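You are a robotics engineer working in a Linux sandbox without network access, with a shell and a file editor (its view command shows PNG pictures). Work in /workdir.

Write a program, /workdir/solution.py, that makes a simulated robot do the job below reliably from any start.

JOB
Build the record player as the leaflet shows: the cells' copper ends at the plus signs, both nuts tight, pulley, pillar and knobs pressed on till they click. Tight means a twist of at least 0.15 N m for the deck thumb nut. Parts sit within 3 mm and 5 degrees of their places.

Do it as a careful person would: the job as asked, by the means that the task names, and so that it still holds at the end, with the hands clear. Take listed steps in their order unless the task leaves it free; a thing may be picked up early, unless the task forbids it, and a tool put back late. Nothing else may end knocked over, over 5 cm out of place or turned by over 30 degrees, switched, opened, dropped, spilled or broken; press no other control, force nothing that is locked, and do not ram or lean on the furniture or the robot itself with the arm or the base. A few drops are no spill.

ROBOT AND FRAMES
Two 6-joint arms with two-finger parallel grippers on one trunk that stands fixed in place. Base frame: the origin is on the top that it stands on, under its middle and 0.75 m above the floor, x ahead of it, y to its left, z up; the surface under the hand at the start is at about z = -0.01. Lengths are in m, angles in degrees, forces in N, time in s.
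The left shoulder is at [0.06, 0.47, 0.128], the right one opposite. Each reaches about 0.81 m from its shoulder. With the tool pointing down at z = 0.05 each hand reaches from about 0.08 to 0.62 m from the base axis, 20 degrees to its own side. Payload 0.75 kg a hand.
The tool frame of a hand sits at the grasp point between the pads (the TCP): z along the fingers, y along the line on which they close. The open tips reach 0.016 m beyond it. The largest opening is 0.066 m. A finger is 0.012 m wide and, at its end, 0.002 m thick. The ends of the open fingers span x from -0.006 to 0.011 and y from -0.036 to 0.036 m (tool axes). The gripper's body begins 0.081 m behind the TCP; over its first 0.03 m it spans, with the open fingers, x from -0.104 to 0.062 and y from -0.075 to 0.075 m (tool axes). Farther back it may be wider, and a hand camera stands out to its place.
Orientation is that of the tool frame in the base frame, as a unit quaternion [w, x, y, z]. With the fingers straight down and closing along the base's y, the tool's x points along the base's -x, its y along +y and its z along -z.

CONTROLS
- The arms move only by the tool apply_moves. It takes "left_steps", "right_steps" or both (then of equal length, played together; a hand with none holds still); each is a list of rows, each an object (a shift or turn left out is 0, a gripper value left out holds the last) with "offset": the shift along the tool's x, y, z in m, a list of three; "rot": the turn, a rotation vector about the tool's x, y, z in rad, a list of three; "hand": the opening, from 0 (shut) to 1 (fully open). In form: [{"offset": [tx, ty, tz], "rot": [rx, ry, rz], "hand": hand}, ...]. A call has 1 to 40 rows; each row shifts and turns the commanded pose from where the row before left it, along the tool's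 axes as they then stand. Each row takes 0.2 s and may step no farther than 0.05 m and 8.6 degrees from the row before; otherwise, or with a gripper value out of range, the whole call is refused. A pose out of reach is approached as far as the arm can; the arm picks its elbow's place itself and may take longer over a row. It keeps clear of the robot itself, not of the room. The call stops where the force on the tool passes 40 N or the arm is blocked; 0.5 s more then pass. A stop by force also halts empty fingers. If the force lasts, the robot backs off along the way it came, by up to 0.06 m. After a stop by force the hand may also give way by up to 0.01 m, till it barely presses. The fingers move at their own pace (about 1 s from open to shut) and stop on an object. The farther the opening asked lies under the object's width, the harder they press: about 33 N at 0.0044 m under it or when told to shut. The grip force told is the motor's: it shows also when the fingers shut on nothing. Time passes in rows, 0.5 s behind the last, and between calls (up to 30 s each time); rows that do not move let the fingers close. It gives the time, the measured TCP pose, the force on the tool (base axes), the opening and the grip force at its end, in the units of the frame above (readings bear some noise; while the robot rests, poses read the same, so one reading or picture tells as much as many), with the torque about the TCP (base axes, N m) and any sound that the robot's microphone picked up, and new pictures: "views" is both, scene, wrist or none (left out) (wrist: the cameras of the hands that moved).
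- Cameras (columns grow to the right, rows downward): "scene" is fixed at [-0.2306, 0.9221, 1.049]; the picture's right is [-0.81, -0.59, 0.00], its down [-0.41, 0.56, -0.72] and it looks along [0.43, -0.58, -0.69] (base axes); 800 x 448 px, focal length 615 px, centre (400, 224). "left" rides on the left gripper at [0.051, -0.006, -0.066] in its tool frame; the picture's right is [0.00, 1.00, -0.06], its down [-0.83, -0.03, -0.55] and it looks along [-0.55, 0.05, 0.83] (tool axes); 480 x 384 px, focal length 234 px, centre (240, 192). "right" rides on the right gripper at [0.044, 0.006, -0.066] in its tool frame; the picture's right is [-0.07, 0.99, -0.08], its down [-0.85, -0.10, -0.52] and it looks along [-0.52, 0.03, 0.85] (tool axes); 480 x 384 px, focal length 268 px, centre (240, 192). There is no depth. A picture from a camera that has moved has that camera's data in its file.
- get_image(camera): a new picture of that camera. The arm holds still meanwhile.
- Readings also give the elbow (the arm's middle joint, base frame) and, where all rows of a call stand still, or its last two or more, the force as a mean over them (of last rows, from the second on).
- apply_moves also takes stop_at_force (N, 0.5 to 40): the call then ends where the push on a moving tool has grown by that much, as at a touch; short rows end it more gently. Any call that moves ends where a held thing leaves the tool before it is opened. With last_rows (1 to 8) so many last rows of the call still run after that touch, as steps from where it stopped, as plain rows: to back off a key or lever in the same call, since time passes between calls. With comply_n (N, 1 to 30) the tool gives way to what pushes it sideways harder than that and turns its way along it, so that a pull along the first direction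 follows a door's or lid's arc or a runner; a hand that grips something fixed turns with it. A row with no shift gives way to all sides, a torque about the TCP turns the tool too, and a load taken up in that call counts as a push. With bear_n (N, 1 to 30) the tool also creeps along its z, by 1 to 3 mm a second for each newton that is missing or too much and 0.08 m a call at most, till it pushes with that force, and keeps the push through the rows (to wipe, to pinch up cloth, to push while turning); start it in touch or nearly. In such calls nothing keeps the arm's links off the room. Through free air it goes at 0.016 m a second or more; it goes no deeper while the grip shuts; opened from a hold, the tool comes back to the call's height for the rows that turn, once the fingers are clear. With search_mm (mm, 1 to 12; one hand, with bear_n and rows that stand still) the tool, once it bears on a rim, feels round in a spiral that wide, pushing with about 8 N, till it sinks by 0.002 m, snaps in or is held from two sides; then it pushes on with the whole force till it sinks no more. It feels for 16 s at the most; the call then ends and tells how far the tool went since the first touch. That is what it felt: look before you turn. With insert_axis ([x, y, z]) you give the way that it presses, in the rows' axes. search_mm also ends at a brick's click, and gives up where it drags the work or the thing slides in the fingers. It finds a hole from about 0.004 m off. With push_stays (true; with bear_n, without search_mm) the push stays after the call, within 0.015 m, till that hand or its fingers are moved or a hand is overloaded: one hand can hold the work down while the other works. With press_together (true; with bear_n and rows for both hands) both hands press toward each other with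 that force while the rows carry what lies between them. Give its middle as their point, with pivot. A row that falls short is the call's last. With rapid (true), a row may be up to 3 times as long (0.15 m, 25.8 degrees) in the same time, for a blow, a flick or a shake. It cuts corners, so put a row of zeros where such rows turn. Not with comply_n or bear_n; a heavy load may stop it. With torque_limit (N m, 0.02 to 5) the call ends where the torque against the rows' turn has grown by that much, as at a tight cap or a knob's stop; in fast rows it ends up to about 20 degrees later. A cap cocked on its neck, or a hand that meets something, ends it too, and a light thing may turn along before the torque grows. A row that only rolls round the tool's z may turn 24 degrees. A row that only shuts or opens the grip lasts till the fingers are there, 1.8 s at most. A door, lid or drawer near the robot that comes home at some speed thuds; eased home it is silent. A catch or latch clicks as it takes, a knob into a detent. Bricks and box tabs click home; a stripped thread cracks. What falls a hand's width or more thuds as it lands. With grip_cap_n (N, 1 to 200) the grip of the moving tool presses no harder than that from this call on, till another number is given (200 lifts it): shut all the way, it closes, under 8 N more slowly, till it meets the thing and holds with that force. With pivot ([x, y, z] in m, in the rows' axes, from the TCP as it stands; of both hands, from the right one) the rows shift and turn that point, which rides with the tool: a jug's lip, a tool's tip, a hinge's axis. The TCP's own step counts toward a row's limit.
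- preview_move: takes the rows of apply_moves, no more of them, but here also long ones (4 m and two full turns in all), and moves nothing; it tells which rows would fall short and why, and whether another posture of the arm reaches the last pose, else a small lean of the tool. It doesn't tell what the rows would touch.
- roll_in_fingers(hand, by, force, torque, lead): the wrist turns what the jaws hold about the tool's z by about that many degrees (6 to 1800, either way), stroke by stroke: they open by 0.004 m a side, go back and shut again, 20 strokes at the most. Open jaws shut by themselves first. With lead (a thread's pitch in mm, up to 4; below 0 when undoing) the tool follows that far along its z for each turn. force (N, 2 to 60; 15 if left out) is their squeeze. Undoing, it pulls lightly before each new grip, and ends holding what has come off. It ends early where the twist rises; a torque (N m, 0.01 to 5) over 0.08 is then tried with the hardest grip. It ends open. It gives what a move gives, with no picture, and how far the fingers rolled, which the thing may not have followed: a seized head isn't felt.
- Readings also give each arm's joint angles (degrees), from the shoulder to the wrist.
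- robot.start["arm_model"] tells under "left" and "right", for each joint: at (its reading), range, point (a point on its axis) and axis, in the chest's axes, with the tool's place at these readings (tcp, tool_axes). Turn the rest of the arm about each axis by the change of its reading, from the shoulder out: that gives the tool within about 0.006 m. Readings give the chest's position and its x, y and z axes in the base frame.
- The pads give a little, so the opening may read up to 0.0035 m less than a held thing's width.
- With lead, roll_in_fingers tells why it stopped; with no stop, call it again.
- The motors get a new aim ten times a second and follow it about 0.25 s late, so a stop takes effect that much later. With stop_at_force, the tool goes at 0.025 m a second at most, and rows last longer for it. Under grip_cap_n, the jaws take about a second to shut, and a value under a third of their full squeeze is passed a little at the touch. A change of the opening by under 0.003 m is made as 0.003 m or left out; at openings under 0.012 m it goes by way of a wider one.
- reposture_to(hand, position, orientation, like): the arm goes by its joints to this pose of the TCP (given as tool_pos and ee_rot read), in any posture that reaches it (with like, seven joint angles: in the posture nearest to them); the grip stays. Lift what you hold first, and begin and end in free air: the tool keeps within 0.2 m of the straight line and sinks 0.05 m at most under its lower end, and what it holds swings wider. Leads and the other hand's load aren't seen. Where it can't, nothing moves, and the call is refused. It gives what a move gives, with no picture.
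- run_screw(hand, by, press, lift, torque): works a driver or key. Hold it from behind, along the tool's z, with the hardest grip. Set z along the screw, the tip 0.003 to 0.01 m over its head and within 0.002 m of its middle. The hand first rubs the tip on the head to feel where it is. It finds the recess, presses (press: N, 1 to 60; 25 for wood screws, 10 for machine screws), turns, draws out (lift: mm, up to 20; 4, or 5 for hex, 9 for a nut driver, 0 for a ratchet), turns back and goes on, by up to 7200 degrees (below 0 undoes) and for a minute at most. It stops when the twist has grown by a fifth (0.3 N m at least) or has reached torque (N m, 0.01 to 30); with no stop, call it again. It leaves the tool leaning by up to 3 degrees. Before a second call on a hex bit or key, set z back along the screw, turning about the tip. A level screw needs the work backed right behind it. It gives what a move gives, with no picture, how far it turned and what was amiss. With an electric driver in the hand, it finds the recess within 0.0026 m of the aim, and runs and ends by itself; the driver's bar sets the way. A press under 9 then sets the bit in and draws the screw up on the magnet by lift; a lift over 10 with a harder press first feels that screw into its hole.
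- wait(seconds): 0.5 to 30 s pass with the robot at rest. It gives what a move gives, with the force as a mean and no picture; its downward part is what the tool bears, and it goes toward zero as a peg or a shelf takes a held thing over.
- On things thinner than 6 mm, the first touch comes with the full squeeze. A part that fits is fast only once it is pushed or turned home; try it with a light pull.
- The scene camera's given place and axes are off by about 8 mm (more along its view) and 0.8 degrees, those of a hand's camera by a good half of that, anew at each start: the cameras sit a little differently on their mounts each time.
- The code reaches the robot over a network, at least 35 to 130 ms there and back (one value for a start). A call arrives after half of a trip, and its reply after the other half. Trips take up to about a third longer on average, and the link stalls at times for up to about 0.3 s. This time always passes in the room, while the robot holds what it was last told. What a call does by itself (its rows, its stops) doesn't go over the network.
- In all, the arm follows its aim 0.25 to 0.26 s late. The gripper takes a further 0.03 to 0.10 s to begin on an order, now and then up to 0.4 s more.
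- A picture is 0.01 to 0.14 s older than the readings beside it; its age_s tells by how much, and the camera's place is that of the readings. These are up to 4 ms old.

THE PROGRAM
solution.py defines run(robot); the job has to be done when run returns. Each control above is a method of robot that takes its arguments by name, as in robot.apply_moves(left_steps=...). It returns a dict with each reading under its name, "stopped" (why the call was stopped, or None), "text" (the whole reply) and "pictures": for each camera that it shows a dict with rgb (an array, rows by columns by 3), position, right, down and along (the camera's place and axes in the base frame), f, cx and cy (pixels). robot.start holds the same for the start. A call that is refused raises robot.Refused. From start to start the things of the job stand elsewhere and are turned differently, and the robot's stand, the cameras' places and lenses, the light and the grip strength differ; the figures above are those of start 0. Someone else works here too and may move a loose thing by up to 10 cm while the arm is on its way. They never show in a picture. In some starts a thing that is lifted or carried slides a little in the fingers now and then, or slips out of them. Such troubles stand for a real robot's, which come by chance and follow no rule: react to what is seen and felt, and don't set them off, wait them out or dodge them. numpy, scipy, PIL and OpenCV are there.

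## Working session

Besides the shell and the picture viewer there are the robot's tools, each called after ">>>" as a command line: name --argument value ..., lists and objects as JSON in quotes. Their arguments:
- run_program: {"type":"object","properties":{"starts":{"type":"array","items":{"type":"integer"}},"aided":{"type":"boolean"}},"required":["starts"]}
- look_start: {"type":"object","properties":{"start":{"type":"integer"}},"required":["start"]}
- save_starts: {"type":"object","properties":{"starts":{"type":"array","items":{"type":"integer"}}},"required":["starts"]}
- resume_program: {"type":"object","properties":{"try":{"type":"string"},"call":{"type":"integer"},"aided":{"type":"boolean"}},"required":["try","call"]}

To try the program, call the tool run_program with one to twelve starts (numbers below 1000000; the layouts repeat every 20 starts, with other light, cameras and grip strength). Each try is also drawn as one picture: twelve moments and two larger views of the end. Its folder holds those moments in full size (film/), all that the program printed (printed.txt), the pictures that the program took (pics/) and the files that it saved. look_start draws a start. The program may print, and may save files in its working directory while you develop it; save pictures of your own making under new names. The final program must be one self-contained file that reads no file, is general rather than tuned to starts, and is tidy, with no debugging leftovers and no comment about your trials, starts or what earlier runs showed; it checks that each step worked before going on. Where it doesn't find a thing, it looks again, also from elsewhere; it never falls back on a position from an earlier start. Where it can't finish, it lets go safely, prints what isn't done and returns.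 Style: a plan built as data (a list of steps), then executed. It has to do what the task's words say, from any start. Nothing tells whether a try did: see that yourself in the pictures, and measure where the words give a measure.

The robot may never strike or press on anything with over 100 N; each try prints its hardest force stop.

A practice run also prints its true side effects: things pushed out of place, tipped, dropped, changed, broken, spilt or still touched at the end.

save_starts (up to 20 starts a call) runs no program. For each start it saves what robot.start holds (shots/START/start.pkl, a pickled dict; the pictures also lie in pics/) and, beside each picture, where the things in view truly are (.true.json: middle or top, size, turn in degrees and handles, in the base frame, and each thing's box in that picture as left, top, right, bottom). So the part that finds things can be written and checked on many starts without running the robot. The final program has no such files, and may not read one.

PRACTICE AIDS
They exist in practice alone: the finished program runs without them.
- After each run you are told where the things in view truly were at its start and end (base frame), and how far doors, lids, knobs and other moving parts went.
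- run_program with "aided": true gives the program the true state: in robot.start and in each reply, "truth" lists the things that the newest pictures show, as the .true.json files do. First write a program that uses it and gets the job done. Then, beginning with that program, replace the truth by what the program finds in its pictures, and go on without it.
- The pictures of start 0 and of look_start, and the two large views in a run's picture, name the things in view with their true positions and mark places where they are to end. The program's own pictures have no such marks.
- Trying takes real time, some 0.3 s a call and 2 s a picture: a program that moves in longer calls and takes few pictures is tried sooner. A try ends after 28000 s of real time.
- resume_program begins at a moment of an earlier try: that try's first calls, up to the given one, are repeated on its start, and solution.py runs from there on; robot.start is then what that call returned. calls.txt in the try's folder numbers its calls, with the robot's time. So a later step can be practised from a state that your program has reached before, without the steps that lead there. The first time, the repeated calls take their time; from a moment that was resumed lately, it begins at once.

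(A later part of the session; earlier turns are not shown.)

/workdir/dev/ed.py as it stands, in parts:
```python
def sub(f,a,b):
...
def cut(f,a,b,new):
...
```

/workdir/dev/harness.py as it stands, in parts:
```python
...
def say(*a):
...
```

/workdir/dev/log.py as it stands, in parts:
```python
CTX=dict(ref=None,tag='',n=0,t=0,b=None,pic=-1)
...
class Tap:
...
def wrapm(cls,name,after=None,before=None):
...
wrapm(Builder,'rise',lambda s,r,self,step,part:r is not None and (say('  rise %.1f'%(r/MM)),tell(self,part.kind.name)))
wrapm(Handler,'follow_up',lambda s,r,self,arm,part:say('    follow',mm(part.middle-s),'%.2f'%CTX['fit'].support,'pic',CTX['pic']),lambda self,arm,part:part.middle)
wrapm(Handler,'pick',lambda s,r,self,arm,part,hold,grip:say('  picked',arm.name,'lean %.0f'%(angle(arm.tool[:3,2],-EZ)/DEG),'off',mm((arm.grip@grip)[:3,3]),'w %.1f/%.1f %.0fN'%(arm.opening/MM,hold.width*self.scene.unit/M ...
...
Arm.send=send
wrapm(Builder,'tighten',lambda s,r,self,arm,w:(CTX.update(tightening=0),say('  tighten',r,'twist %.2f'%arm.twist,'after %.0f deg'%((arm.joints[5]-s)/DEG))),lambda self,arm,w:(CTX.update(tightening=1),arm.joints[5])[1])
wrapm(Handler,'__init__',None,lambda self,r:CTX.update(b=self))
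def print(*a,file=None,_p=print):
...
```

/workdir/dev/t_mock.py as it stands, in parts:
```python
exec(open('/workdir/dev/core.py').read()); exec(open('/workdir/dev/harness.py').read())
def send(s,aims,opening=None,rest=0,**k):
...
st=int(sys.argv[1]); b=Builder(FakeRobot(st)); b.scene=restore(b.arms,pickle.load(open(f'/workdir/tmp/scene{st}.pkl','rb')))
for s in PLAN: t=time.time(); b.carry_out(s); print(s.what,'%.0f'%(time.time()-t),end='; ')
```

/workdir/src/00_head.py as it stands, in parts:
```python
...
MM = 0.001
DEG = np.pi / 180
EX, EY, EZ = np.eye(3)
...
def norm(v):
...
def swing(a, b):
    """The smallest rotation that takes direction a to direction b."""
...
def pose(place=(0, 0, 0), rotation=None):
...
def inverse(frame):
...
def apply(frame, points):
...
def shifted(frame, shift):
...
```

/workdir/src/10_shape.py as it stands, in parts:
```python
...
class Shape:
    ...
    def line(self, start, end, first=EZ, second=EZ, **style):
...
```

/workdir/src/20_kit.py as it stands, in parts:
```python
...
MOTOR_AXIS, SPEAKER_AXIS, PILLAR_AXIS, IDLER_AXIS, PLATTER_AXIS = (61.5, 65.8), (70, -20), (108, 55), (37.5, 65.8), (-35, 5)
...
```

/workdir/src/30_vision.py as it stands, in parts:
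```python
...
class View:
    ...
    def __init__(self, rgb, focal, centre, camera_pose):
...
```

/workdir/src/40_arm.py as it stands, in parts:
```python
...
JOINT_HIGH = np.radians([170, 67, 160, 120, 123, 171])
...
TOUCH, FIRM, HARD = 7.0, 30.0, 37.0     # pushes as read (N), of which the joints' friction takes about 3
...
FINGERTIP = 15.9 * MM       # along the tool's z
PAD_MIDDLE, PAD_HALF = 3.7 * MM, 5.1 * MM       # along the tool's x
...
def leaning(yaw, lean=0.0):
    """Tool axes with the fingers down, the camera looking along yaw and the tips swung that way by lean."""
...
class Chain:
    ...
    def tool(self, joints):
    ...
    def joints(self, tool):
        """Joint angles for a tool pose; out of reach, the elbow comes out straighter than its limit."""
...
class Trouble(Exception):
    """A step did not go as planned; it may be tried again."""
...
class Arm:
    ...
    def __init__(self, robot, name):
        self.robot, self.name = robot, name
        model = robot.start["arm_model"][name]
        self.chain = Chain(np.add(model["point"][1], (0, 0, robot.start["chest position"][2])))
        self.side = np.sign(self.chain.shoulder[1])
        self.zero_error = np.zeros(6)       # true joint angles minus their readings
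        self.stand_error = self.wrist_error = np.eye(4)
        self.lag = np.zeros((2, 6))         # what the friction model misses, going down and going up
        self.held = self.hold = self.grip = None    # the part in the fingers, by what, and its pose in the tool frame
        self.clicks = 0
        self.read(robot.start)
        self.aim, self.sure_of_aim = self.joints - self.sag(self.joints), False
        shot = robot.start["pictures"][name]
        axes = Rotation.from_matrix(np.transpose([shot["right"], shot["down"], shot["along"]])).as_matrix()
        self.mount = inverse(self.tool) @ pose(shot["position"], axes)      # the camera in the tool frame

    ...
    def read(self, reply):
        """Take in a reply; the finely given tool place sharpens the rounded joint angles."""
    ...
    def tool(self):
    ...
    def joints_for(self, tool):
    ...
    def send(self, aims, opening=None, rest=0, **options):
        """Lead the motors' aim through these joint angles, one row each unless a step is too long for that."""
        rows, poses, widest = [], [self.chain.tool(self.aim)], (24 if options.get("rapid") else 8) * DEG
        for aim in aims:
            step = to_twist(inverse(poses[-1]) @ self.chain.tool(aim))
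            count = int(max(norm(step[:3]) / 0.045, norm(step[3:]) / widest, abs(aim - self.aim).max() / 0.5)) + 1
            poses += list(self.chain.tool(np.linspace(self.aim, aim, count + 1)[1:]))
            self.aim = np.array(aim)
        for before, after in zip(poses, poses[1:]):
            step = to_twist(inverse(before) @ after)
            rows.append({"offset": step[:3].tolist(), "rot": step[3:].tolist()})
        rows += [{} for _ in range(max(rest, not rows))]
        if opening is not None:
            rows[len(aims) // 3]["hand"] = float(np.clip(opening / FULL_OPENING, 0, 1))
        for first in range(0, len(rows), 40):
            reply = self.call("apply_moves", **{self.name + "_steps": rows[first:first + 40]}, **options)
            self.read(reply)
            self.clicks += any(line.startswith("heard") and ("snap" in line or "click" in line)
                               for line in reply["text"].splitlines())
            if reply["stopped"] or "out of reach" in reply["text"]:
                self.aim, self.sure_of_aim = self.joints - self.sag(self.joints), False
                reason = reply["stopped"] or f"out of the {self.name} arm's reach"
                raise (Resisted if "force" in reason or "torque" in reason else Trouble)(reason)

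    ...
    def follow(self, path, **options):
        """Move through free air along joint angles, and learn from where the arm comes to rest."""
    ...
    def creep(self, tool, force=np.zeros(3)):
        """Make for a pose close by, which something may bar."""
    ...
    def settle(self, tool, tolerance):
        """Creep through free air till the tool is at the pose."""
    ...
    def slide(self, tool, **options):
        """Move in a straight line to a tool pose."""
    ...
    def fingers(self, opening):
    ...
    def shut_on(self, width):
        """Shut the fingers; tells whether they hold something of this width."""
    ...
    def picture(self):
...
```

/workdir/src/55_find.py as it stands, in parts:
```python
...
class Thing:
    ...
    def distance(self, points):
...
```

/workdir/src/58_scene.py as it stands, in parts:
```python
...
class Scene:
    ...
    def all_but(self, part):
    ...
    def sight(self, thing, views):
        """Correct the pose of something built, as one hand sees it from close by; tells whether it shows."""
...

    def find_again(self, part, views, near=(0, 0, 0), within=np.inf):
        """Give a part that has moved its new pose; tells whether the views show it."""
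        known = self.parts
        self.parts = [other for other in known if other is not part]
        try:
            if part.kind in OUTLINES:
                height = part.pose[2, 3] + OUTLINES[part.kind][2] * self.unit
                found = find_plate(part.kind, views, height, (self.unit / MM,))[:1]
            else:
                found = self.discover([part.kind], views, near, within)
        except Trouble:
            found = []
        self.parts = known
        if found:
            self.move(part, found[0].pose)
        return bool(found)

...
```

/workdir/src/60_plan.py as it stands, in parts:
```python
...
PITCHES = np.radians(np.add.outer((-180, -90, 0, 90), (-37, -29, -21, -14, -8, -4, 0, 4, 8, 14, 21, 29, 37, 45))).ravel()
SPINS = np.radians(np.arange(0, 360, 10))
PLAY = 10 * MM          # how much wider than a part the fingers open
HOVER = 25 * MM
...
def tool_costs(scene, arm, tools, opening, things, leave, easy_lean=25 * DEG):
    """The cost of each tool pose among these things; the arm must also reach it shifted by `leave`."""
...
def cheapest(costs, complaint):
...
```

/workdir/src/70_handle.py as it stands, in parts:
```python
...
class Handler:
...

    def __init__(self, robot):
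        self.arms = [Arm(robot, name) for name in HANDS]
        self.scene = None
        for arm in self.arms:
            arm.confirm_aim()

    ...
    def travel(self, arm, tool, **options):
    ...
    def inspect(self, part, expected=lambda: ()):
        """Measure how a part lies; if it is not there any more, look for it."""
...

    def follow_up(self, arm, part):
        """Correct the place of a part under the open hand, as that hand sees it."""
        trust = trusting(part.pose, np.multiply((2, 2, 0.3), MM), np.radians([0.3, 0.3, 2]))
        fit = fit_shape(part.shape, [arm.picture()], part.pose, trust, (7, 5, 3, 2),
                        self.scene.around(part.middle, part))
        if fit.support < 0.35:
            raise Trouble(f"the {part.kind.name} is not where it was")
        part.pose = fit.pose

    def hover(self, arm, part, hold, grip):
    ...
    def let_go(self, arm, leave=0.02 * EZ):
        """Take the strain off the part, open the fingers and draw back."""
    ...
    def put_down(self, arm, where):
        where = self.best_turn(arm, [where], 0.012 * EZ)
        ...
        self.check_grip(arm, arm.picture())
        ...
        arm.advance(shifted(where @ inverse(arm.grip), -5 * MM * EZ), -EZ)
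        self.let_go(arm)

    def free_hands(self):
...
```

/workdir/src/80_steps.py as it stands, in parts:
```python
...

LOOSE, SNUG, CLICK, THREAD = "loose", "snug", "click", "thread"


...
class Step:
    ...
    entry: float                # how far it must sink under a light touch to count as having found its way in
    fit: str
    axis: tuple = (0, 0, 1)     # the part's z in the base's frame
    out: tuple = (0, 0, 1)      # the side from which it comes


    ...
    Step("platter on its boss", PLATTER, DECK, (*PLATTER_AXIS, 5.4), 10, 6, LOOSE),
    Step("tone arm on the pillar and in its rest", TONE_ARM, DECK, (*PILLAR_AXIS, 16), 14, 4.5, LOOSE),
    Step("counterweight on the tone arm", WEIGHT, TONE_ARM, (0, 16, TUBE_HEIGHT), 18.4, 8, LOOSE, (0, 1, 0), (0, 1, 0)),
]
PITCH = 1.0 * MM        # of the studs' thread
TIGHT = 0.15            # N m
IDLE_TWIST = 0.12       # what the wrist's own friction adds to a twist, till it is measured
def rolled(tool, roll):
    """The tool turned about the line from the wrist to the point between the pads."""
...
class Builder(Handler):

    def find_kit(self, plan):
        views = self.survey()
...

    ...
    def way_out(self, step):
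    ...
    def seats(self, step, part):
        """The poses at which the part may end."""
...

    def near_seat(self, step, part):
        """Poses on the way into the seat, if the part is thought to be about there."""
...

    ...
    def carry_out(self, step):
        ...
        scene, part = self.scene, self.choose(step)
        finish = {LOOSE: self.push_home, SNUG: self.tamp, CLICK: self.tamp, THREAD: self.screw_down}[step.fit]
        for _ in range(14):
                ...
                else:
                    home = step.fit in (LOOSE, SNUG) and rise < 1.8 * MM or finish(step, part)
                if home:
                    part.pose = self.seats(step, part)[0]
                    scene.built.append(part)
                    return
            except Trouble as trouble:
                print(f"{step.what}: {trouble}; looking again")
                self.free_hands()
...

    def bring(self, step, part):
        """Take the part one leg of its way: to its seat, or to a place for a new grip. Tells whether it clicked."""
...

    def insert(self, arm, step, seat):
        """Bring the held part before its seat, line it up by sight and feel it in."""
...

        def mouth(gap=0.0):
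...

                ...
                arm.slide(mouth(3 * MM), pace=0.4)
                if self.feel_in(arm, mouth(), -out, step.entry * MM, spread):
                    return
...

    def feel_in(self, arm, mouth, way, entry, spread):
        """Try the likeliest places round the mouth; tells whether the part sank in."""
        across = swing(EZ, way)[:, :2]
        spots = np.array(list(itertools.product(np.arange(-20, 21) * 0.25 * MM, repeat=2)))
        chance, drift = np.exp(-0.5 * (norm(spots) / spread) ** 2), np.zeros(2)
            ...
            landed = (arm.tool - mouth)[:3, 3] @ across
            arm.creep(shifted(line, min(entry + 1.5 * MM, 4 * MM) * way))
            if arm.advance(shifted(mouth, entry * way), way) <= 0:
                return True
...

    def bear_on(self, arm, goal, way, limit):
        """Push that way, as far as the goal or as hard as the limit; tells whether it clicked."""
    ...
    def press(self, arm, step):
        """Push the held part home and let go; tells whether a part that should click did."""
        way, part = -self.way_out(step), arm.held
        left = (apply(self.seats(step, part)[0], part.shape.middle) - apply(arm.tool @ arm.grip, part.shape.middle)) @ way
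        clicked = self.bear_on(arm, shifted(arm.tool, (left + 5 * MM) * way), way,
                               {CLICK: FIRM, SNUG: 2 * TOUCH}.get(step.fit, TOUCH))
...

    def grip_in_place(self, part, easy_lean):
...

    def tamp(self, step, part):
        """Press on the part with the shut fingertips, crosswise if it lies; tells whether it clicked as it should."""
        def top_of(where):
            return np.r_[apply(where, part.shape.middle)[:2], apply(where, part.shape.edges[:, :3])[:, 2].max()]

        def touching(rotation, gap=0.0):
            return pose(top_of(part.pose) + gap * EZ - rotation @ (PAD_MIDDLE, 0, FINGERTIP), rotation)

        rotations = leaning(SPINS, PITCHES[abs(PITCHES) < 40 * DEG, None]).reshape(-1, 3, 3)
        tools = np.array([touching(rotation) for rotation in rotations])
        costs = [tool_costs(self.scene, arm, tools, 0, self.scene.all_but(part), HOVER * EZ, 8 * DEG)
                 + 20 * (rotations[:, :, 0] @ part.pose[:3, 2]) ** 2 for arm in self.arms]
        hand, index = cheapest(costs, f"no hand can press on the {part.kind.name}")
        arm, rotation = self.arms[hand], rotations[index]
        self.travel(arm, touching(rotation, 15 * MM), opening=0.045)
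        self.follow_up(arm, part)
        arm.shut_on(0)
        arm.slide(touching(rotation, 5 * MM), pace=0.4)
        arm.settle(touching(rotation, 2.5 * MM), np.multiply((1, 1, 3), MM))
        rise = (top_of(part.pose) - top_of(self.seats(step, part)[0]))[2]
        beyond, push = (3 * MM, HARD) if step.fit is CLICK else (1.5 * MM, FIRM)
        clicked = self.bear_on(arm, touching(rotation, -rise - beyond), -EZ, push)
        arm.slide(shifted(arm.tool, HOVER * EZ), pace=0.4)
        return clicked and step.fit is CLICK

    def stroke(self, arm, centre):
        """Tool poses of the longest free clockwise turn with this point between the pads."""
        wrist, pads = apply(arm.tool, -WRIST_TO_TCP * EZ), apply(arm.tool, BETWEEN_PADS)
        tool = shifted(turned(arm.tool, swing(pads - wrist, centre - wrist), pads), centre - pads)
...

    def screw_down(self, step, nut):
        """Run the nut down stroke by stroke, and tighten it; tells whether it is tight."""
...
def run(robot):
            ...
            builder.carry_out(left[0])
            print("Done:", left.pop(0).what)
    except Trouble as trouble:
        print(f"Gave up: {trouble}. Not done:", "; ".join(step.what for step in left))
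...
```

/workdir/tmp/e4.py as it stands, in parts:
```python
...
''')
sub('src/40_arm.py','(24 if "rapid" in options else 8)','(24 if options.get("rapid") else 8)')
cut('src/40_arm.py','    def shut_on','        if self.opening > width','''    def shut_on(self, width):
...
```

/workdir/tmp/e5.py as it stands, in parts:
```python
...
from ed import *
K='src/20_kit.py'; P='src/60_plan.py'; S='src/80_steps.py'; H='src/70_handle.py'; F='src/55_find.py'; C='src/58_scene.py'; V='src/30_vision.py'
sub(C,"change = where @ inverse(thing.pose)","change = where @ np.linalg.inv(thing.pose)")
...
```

View /workdir/tmp/a.png

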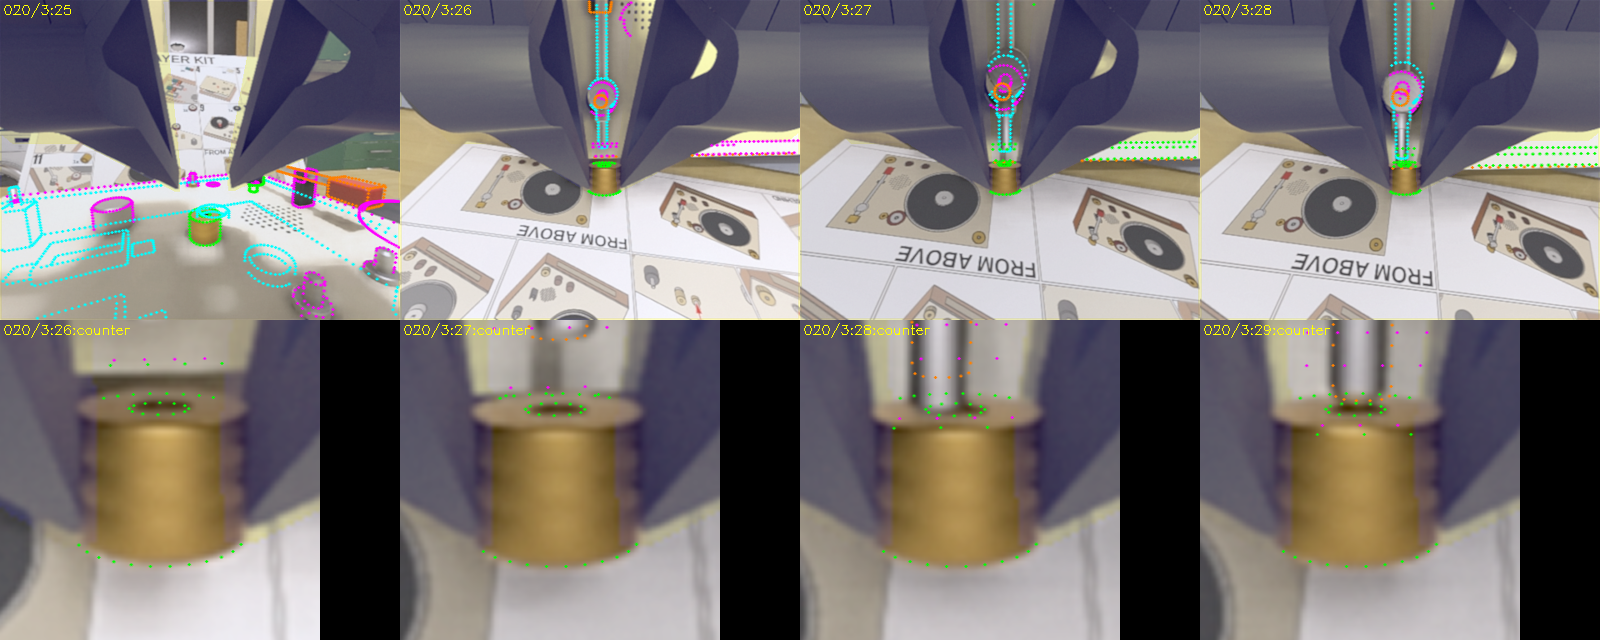

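```bash
cd /workdir && cat > tmp/e6.py <<'EOF'
import sys; sys.path.insert(0,'/workdir/dev')
from ed import *
K='src/20_kit.py'; P='src/60_plan.py'; S='src/80_steps.py'; H='src/70_handle.py'; F='src/55_find.py'; C='src/58_scene.py'; V='src/30_vision.py'; A='src/40_arm.py'
sub(A,"        self.clicks = 0\n","        self.clicks, self.pops = 0, []      # how often something clicked home, and where something popped loose\n")
cut(A,"            self.clicks += any(","            if reply[\"stopped\"] or",'''            heard = " ".join(line for line in reply["text"].splitlines() if line.startswith("heard"))
            self.clicks += "snap" in heard or "click" in heard
            self.pops += [self.tool[:3, 3]] * ("pop" in heard)
''')
sub(H,"(2, 2, 0.3)","(1.2, 1.2, 0.5)")
sub(S,'LOOSE, SNUG, CLICK, THREAD = "loose", "snug", "click", "thread"\n','''@dataclass(frozen=True, eq=False)
class Joint:
    """How a part goes into its seat."""
    touch: float        # the push with which it is felt in (N)
    push: float         # the push with which it is seated (N)
    beyond: float       # how far past a contact the hand may aim


LOOSE, THREAD = Joint(TOUCH, TOUCH, 4 * MM), Joint(TOUCH, TOUCH, 4 * MM)
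SNUG, CLICK = Joint(TOUCH, 2 * TOUCH, 1.5 * MM), Joint(TOUCH, FIRM, 4 * MM)
SIDEWAYS = Joint(0, 0, 1.5 * MM)
''')
sub(S,"    fit: str\n","    fit: Joint\n")
sub(S,"(*PILLAR_AXIS, 16), 14, 4.5, LOOSE),","(*PILLAR_AXIS, 16.2), 14, 4.5, LOOSE,\n         (0, -0.02, 1)),")
sub(S,"18.4, 8, LOOSE, (0, 1, 0), (0, 1, 0)),","18.4, 8, SIDEWAYS,\n         (0, 1, 0), (0, 1, 0)),")
sub(S,"finish = {LOOSE: self.push_home, SNUG: self.tamp, CLICK: self.tamp, THREAD: self.screw_down}[step.fit]","finish = {SNUG: self.tamp, CLICK: self.tamp, THREAD: self.screw_down}.get(step.fit, self.push_home)")
sub(S,"step.fit in (LOOSE, SNUG) and rise","step.fit not in (CLICK, THREAD) and rise")
sub(S,"""                    scene.built.append(part)
                    return
""","""                    scene.built.append(part)
                    self.done[part] = step
                    return
""")
sub(S,"""    def find_kit(self, plan):""","""    def __init__(self, robot):
        super().__init__(robot)
        self.done = {}      # each part that is home, and its step

    def find_kit(self, plan):""")
sub(S,"""    def bring(self, step, part):""","""    def mend(self):
        \"\"\"Press home again whatever was heard to pop loose.\"\"\"
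        clicked = [part for part, step in self.done.items() if step.fit is CLICK]
        places = [arm.pops.pop() for arm in self.arms for _ in list(arm.pops)]
        for part in {min(clicked, key=lambda part: norm(part.middle - place)) for place in places if clicked}:
            self.inspect(self.scene.plate)
            if not any(self.tamp(self.done[part], part) for _ in range(2)):
                print(f"The {part.kind.name} was pressed again, but did not click.")

    def bring(self, step, part):""")
sub(S,"""            print("Done:", left.pop(0).what)
""","""            builder.mend()
            print("Done:", left.pop(0).what)
""")
sub(S,"self.feel_in(arm, mouth(), -out, step.entry * MM, spread)","self.feel_in(arm, mouth(), step, spread)")
sub(S,"def feel_in(self, arm, mouth, way, entry, spread)","def feel_in(self, arm, mouth, step, spread)")
sub(S,"        across = swing(EZ, way)[:, :2]\n","        way = -self.way_out(step)\n        across = swing(EZ, way)[:, :2]\n")
sub(S,"min(entry + 1.5 * MM, 4 * MM) * way","step.fit.beyond * way")
sub(S,"shifted(mouth, entry * way), way)","shifted(mouth, step.entry * MM * way), way, step.fit.touch)")
cut(S,"        clicked = self.bear_on(arm, shifted(arm.tool, (left + 5","        self.let_go(arm)\n        return clicked","        clicked = self.bear_on(arm, shifted(arm.tool, (left + step.fit.beyond) * way), way, step.fit.push)\n")
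cut(S,'    def tamp','    def stroke','''    def tamp(self, step, part):
        """Press on the part with the shut fingertips, crosswise if it lies; tells whether it clicked as it should."""
        def touching(rotation, gap=0.0):
            return pose(part.middle + (top + gap) * EZ - rotation @ (PAD_MIDDLE, 0, FINGERTIP), rotation)

        scene, heights = self.scene, np.arange(0, 40, 0.25) * MM
        top = max(heights[thing.distance(part.middle + np.outer(heights, EZ)) < 0].max(initial=0)
                  for thing in [part] + scene.built)
        rotations = leaning(SPINS, PITCHES[abs(PITCHES) < 40 * DEG, None]).reshape(-1, 3, 3)
        tools = np.array([touching(rotation, 3 * MM) for rotation in rotations])
        costs = [tool_costs(scene, arm, tools, 0, scene.all_but(part), HOVER * EZ, 8 * DEG)
                 + 20 * (rotations[:, :, 0] @ part.pose[:3, 2]) ** 2 for arm in self.arms]
        hand, index = cheapest(costs, f"no hand can press on the {part.kind.name}")
        arm, rotation = self.arms[hand], rotations[index]
        self.travel(arm, touching(rotation, 15 * MM), opening=0.045)
        if part in scene.built:
            scene.sight(scene.plate, [arm.picture()])
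        else:
            self.follow_up(arm, part)
        arm.shut_on(0)
        arm.slide(touching(rotation, 5 * MM), pace=0.4)
        arm.settle(touching(rotation, 2.5 * MM), np.multiply((1, 1, 3), MM))
        goal = touching(rotation, -self.way_left(step, part, part.pose) - step.fit.beyond)
        clicked = self.bear_on(arm, goal, -EZ, HARD if step.fit is CLICK else FIRM)
        arm.slide(shifted(arm.tool, HOVER * EZ), pace=0.4)
        return clicked and step.fit is CLICK

''')
sub(S,"""        way, part = -self.way_out(step), arm.held
        left = (apply(self.seats(step, part)[0], part.shape.middle) - apply(arm.tool @ arm.grip, part.shape.middle)) @ way
""","""        way, left = -self.way_out(step), self.way_left(step, arm.held, arm.tool @ arm.grip)
""")
sub(S,"    def near_seat(self","""    def way_left(self, step, part, where):
        return apply(where - self.seats(step, part)[0], part.shape.middle) @ self.way_out(step)

    def near_seat(self""")
cut(S,'    def screw_down','\n\ndef run','''    def take_nut(self, arm, nut, width):
        """Turn the open hand back and grip the nut; returns the tool poses of the next stroke."""
        path = arm.joints_for(self.stroke(arm, nut.middle + 2 * MM * EZ))
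        arm.follow(path[path[:, 5] < max(arm.joints[5], path[0, 5] + DEG)][::-1], rapid=True, rest=1)
        self.follow_up(arm, nut, 0.2)
        tools = self.stroke(arm, nut.middle + MM * EZ)
        arm.settle(tools[0], 1.5 * MM)
        if not arm.shut_on(width):
            raise Trouble("the fingers missed the nut")
        return tools

    def screw_down(self, step, nut):
        """Run the nut down stroke by stroke, and tighten it; tells whether it is tight."""
        arm, hold, grip = self.grip_in_place(nut, 4)
        self.hover(arm, nut, hold, grip)
        arm.slide(shifted(nut.pose @ grip, 2 * MM * EZ), pace=0.4)
        width, idle_twists, twist, wanted = hold.width * self.scene.unit, [IDLE_TWIST], 0.0, 1.6 * TIGHT
        for _ in range(14):
            tools = self.take_nut(arm, nut, width)
            left, start = max(self.way_left(step, nut, nut.pose), 0), arm.joints[5]
            tools[:, 2, 3] -= np.linspace(0, min(left, PITCH * len(tools) / 18), len(tools))
            if twist < TIGHT / 2 and self.runs_free(arm, tools, left, np.median(idle_twists)):
                idle_twists.append(arm.twist)
            else:
                twist = self.tighten(arm, nut, np.median(idle_twists))
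                wanted = max(wanted - 0.15 * TIGHT * (twist > TIGHT / 2), 1.1 * TIGHT)
            nut.pose = shifted(nut.pose, -min(PITCH * (arm.joints[5] - start) / (2 * np.pi), left) * EZ)
            arm.creep(arm.tool)
            arm.fingers(width + PLAY)
            if twist > wanted:
                break
        arm.slide(shifted(arm.tool, HOVER * EZ), pace=0.4)
        self.inspect(self.scene.plate)
        return twist > wanted and self.way_left(step, nut, nut.pose) < 2.5 * MM

    def runs_free(self, arm, tools, left, idle_twist):
        """Make a stroke, slowly if the nut is nearly down; tells whether nothing resisted."""
        try:
            arm.follow(arm.joints_for(tools), rapid=bool(left > 1.3 * MM), torque_limit=0.06)
        except Resisted:
            return False
        return arm.twist < idle_twist + TIGHT / 2

    def tighten(self, arm, nut, idle_twist):
        """Turn on in small steps, as long as the pads stay on the nut; returns the twist that it took."""
        twists = [0.0, 0.0]
        while len(twists) < 20 and np.mean(sorted(twists)[-2:]) < 1.7 * TIGHT and arm.aim[5] < JOINT_HIGH[5] - 3 * DEG:
            arm.send([arm.chain.joints(rolled(arm.chain.tool(arm.aim), 2.5 * DEG))])
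            twists.append(arm.twist - idle_twist)
            if abs(apply(inverse(arm.tool), nut.middle)[0] - PAD_MIDDLE) > 0.6 * PAD_HALF:
                break
        return np.mean(sorted(twists)[-2:])
''')
sub(H,"def follow_up(self, arm, part):","def follow_up(self, arm, part, height_doubt=0.5):")
sub(H,"(1.2, 1.2, 0.5)","(1.2, 1.2, height_doubt)")
L='dev/log.py'
cut(L,"wrapm(Builder,'tighten'","wrapm(Handler,'__init__'","wrapm(Builder,'tighten',lambda s,r,self,arm,nut,idle:(say('  tighten %.2f idle %.2f'%(r,idle),'after %.0f deg'%((arm.joints[5]-s)/DEG),'x %.1f w %.1f'%((apply(inverse(arm.tool),nut.middle)[0]-PAD_MIDDLE)/MM,arm.opening/MM)),CTX.update(tightening=0)),lambda self,arm,*a:(CTX.update(tightening=1),arm.joints[5])[1])\n")
sub(L,"lambda s,r,self,arm,part:say('    follow'","lambda s,r,self,arm,part,*a:say('    follow'"); sub(L,"lambda self,arm,part:part.middle)","lambda self,arm,part,*a:part.middle)")
EOF
python3 tmp/e6.py; sed -i 's/for s in PLAN: t=time/for s in PLAN[:6]+PLAN[7:]: t=time/' dev/t_mock.py; echo 'b.arms[0].pops.append(b.arms[1].tool[:3,3]); b.mend()' >> dev/t_mock.py; python3 dev/t_mock.py 4
cat > dev/brief.py <<'EOF'
import sys,re,glob
# brief.py run [starts...] : one line a start, only what was out of the ordinary
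run=sys.argv[1]; lo=0
for d in sorted(glob.glob(f'/workdir/runs/{run}_start*'),key=lambda d:int(d.split('start')[1])):
    st=d.split('start')[1]
    if sys.argv[2:] and st not in sys.argv[2:]: continue
    try: L=open(d+'/out.txt').read().splitlines()
    except OSError: print(st,'no log'); continue
    out=[]; cur=['pre']; n=0
    for l in L+['STEP 99']:
        s=l.strip(); w=s.split()
        if not w: continue
        if w[0]=='STEP':
            if cur[1:]: out.append(cur[0]+':'+','.join(cur[1:]))
            cur=[w[1]]; n=0
        elif w[0]=='measure':
            m=re.search(r'(FAILED)? ?([\d.]+) moved \[(.*)\] tilt (\d+) pic (\d+)',s); mv=max(abs(float(x)) for x in m[3].split()[:2])
            if m[1]: cur.append(f'FAIL {w[1]} {m[2]}#{m[5]}')
            elif float(m[2])<.38 or mv>4 or 4<int(m[4])%90<86: cur.append(f'{w[1][:4]} {m[2]} mv{mv:.0f} t{m[4]}#{m[5]}')
        elif w[0]=='find_again': cur.append('seek '+s.split(' ',2)[2].replace('moved ','').replace(' pic ','#'))
        elif w[0]=='picked':
            n+=1
            if int(w[3])>30 or n>1: cur.append(f'pick{w[1][0]}{w[3]}')
        elif w[0]=='put': n-=1; cur.append('put') if cur[0] not in'56' else 0
        elif w[0]=='IN' and int(w[2])>2: cur.append('p'+w[2])
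        elif w[0]=='NOT': cur.append('NOTIN')
        elif w[0]=='tighten': cur.append('T'+w[1][1:])
        elif w[0]=='bore' and float(w[1])>=30 and 'click' not in s and cur[0] not in('2','3'): cur.append('noclick')
        elif w[0]=='TEXT' and ('heard' in s or 'stopped' in s) and 'torque grew' not in s and not (s.endswith('heard: snap') and cur[0] in('7','8','9','10')): cur.append(re.sub(r'stopped in.*hand\): ','',s[5:])[:45])
        elif w[0]=='>>' and 'Done' not in s: cur.append('!'+s.split(': ',1)[-1].replace('; looking again','')[:70])
        elif w[0] in('END','TROUBLE','FINAL'): cur.append(s)
    s=' | '.join(out); print(f'[{st}]',s[:1100])
EOF
cat > full.py <<'EOF'
_run=run
def run(robot):
    _run(Tap(robot)); say('END',CTX['n'],'t',CTX['t'],'cpu %d'%time.process_time())
EOF
bash dev/build.sh dev/harness.py dev/log.py full.py; python3 dev/brief.py 020 3 16
```

```text
speaker in its ring 1; motor in its ring 1; first cell, copper end at the plus sign 1; second cell, copper end at the plus sign 1; deck over the studs 1; first nut tight 2; pillar pressed in 1; pulley pressed on 1; first knob pressed on 1; second knob pressed on 1; idler on its pin 1; platter on its boss 1; tone arm on the pillar and in its rest 1; counterweight on the tone arm 1; [3] 14:put,pickr45,heard: pop,NOTIN,NOTIN,coun 0.58 mv2 t83#31
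[16] 4:deck 0.36 mv1 t0#13
```

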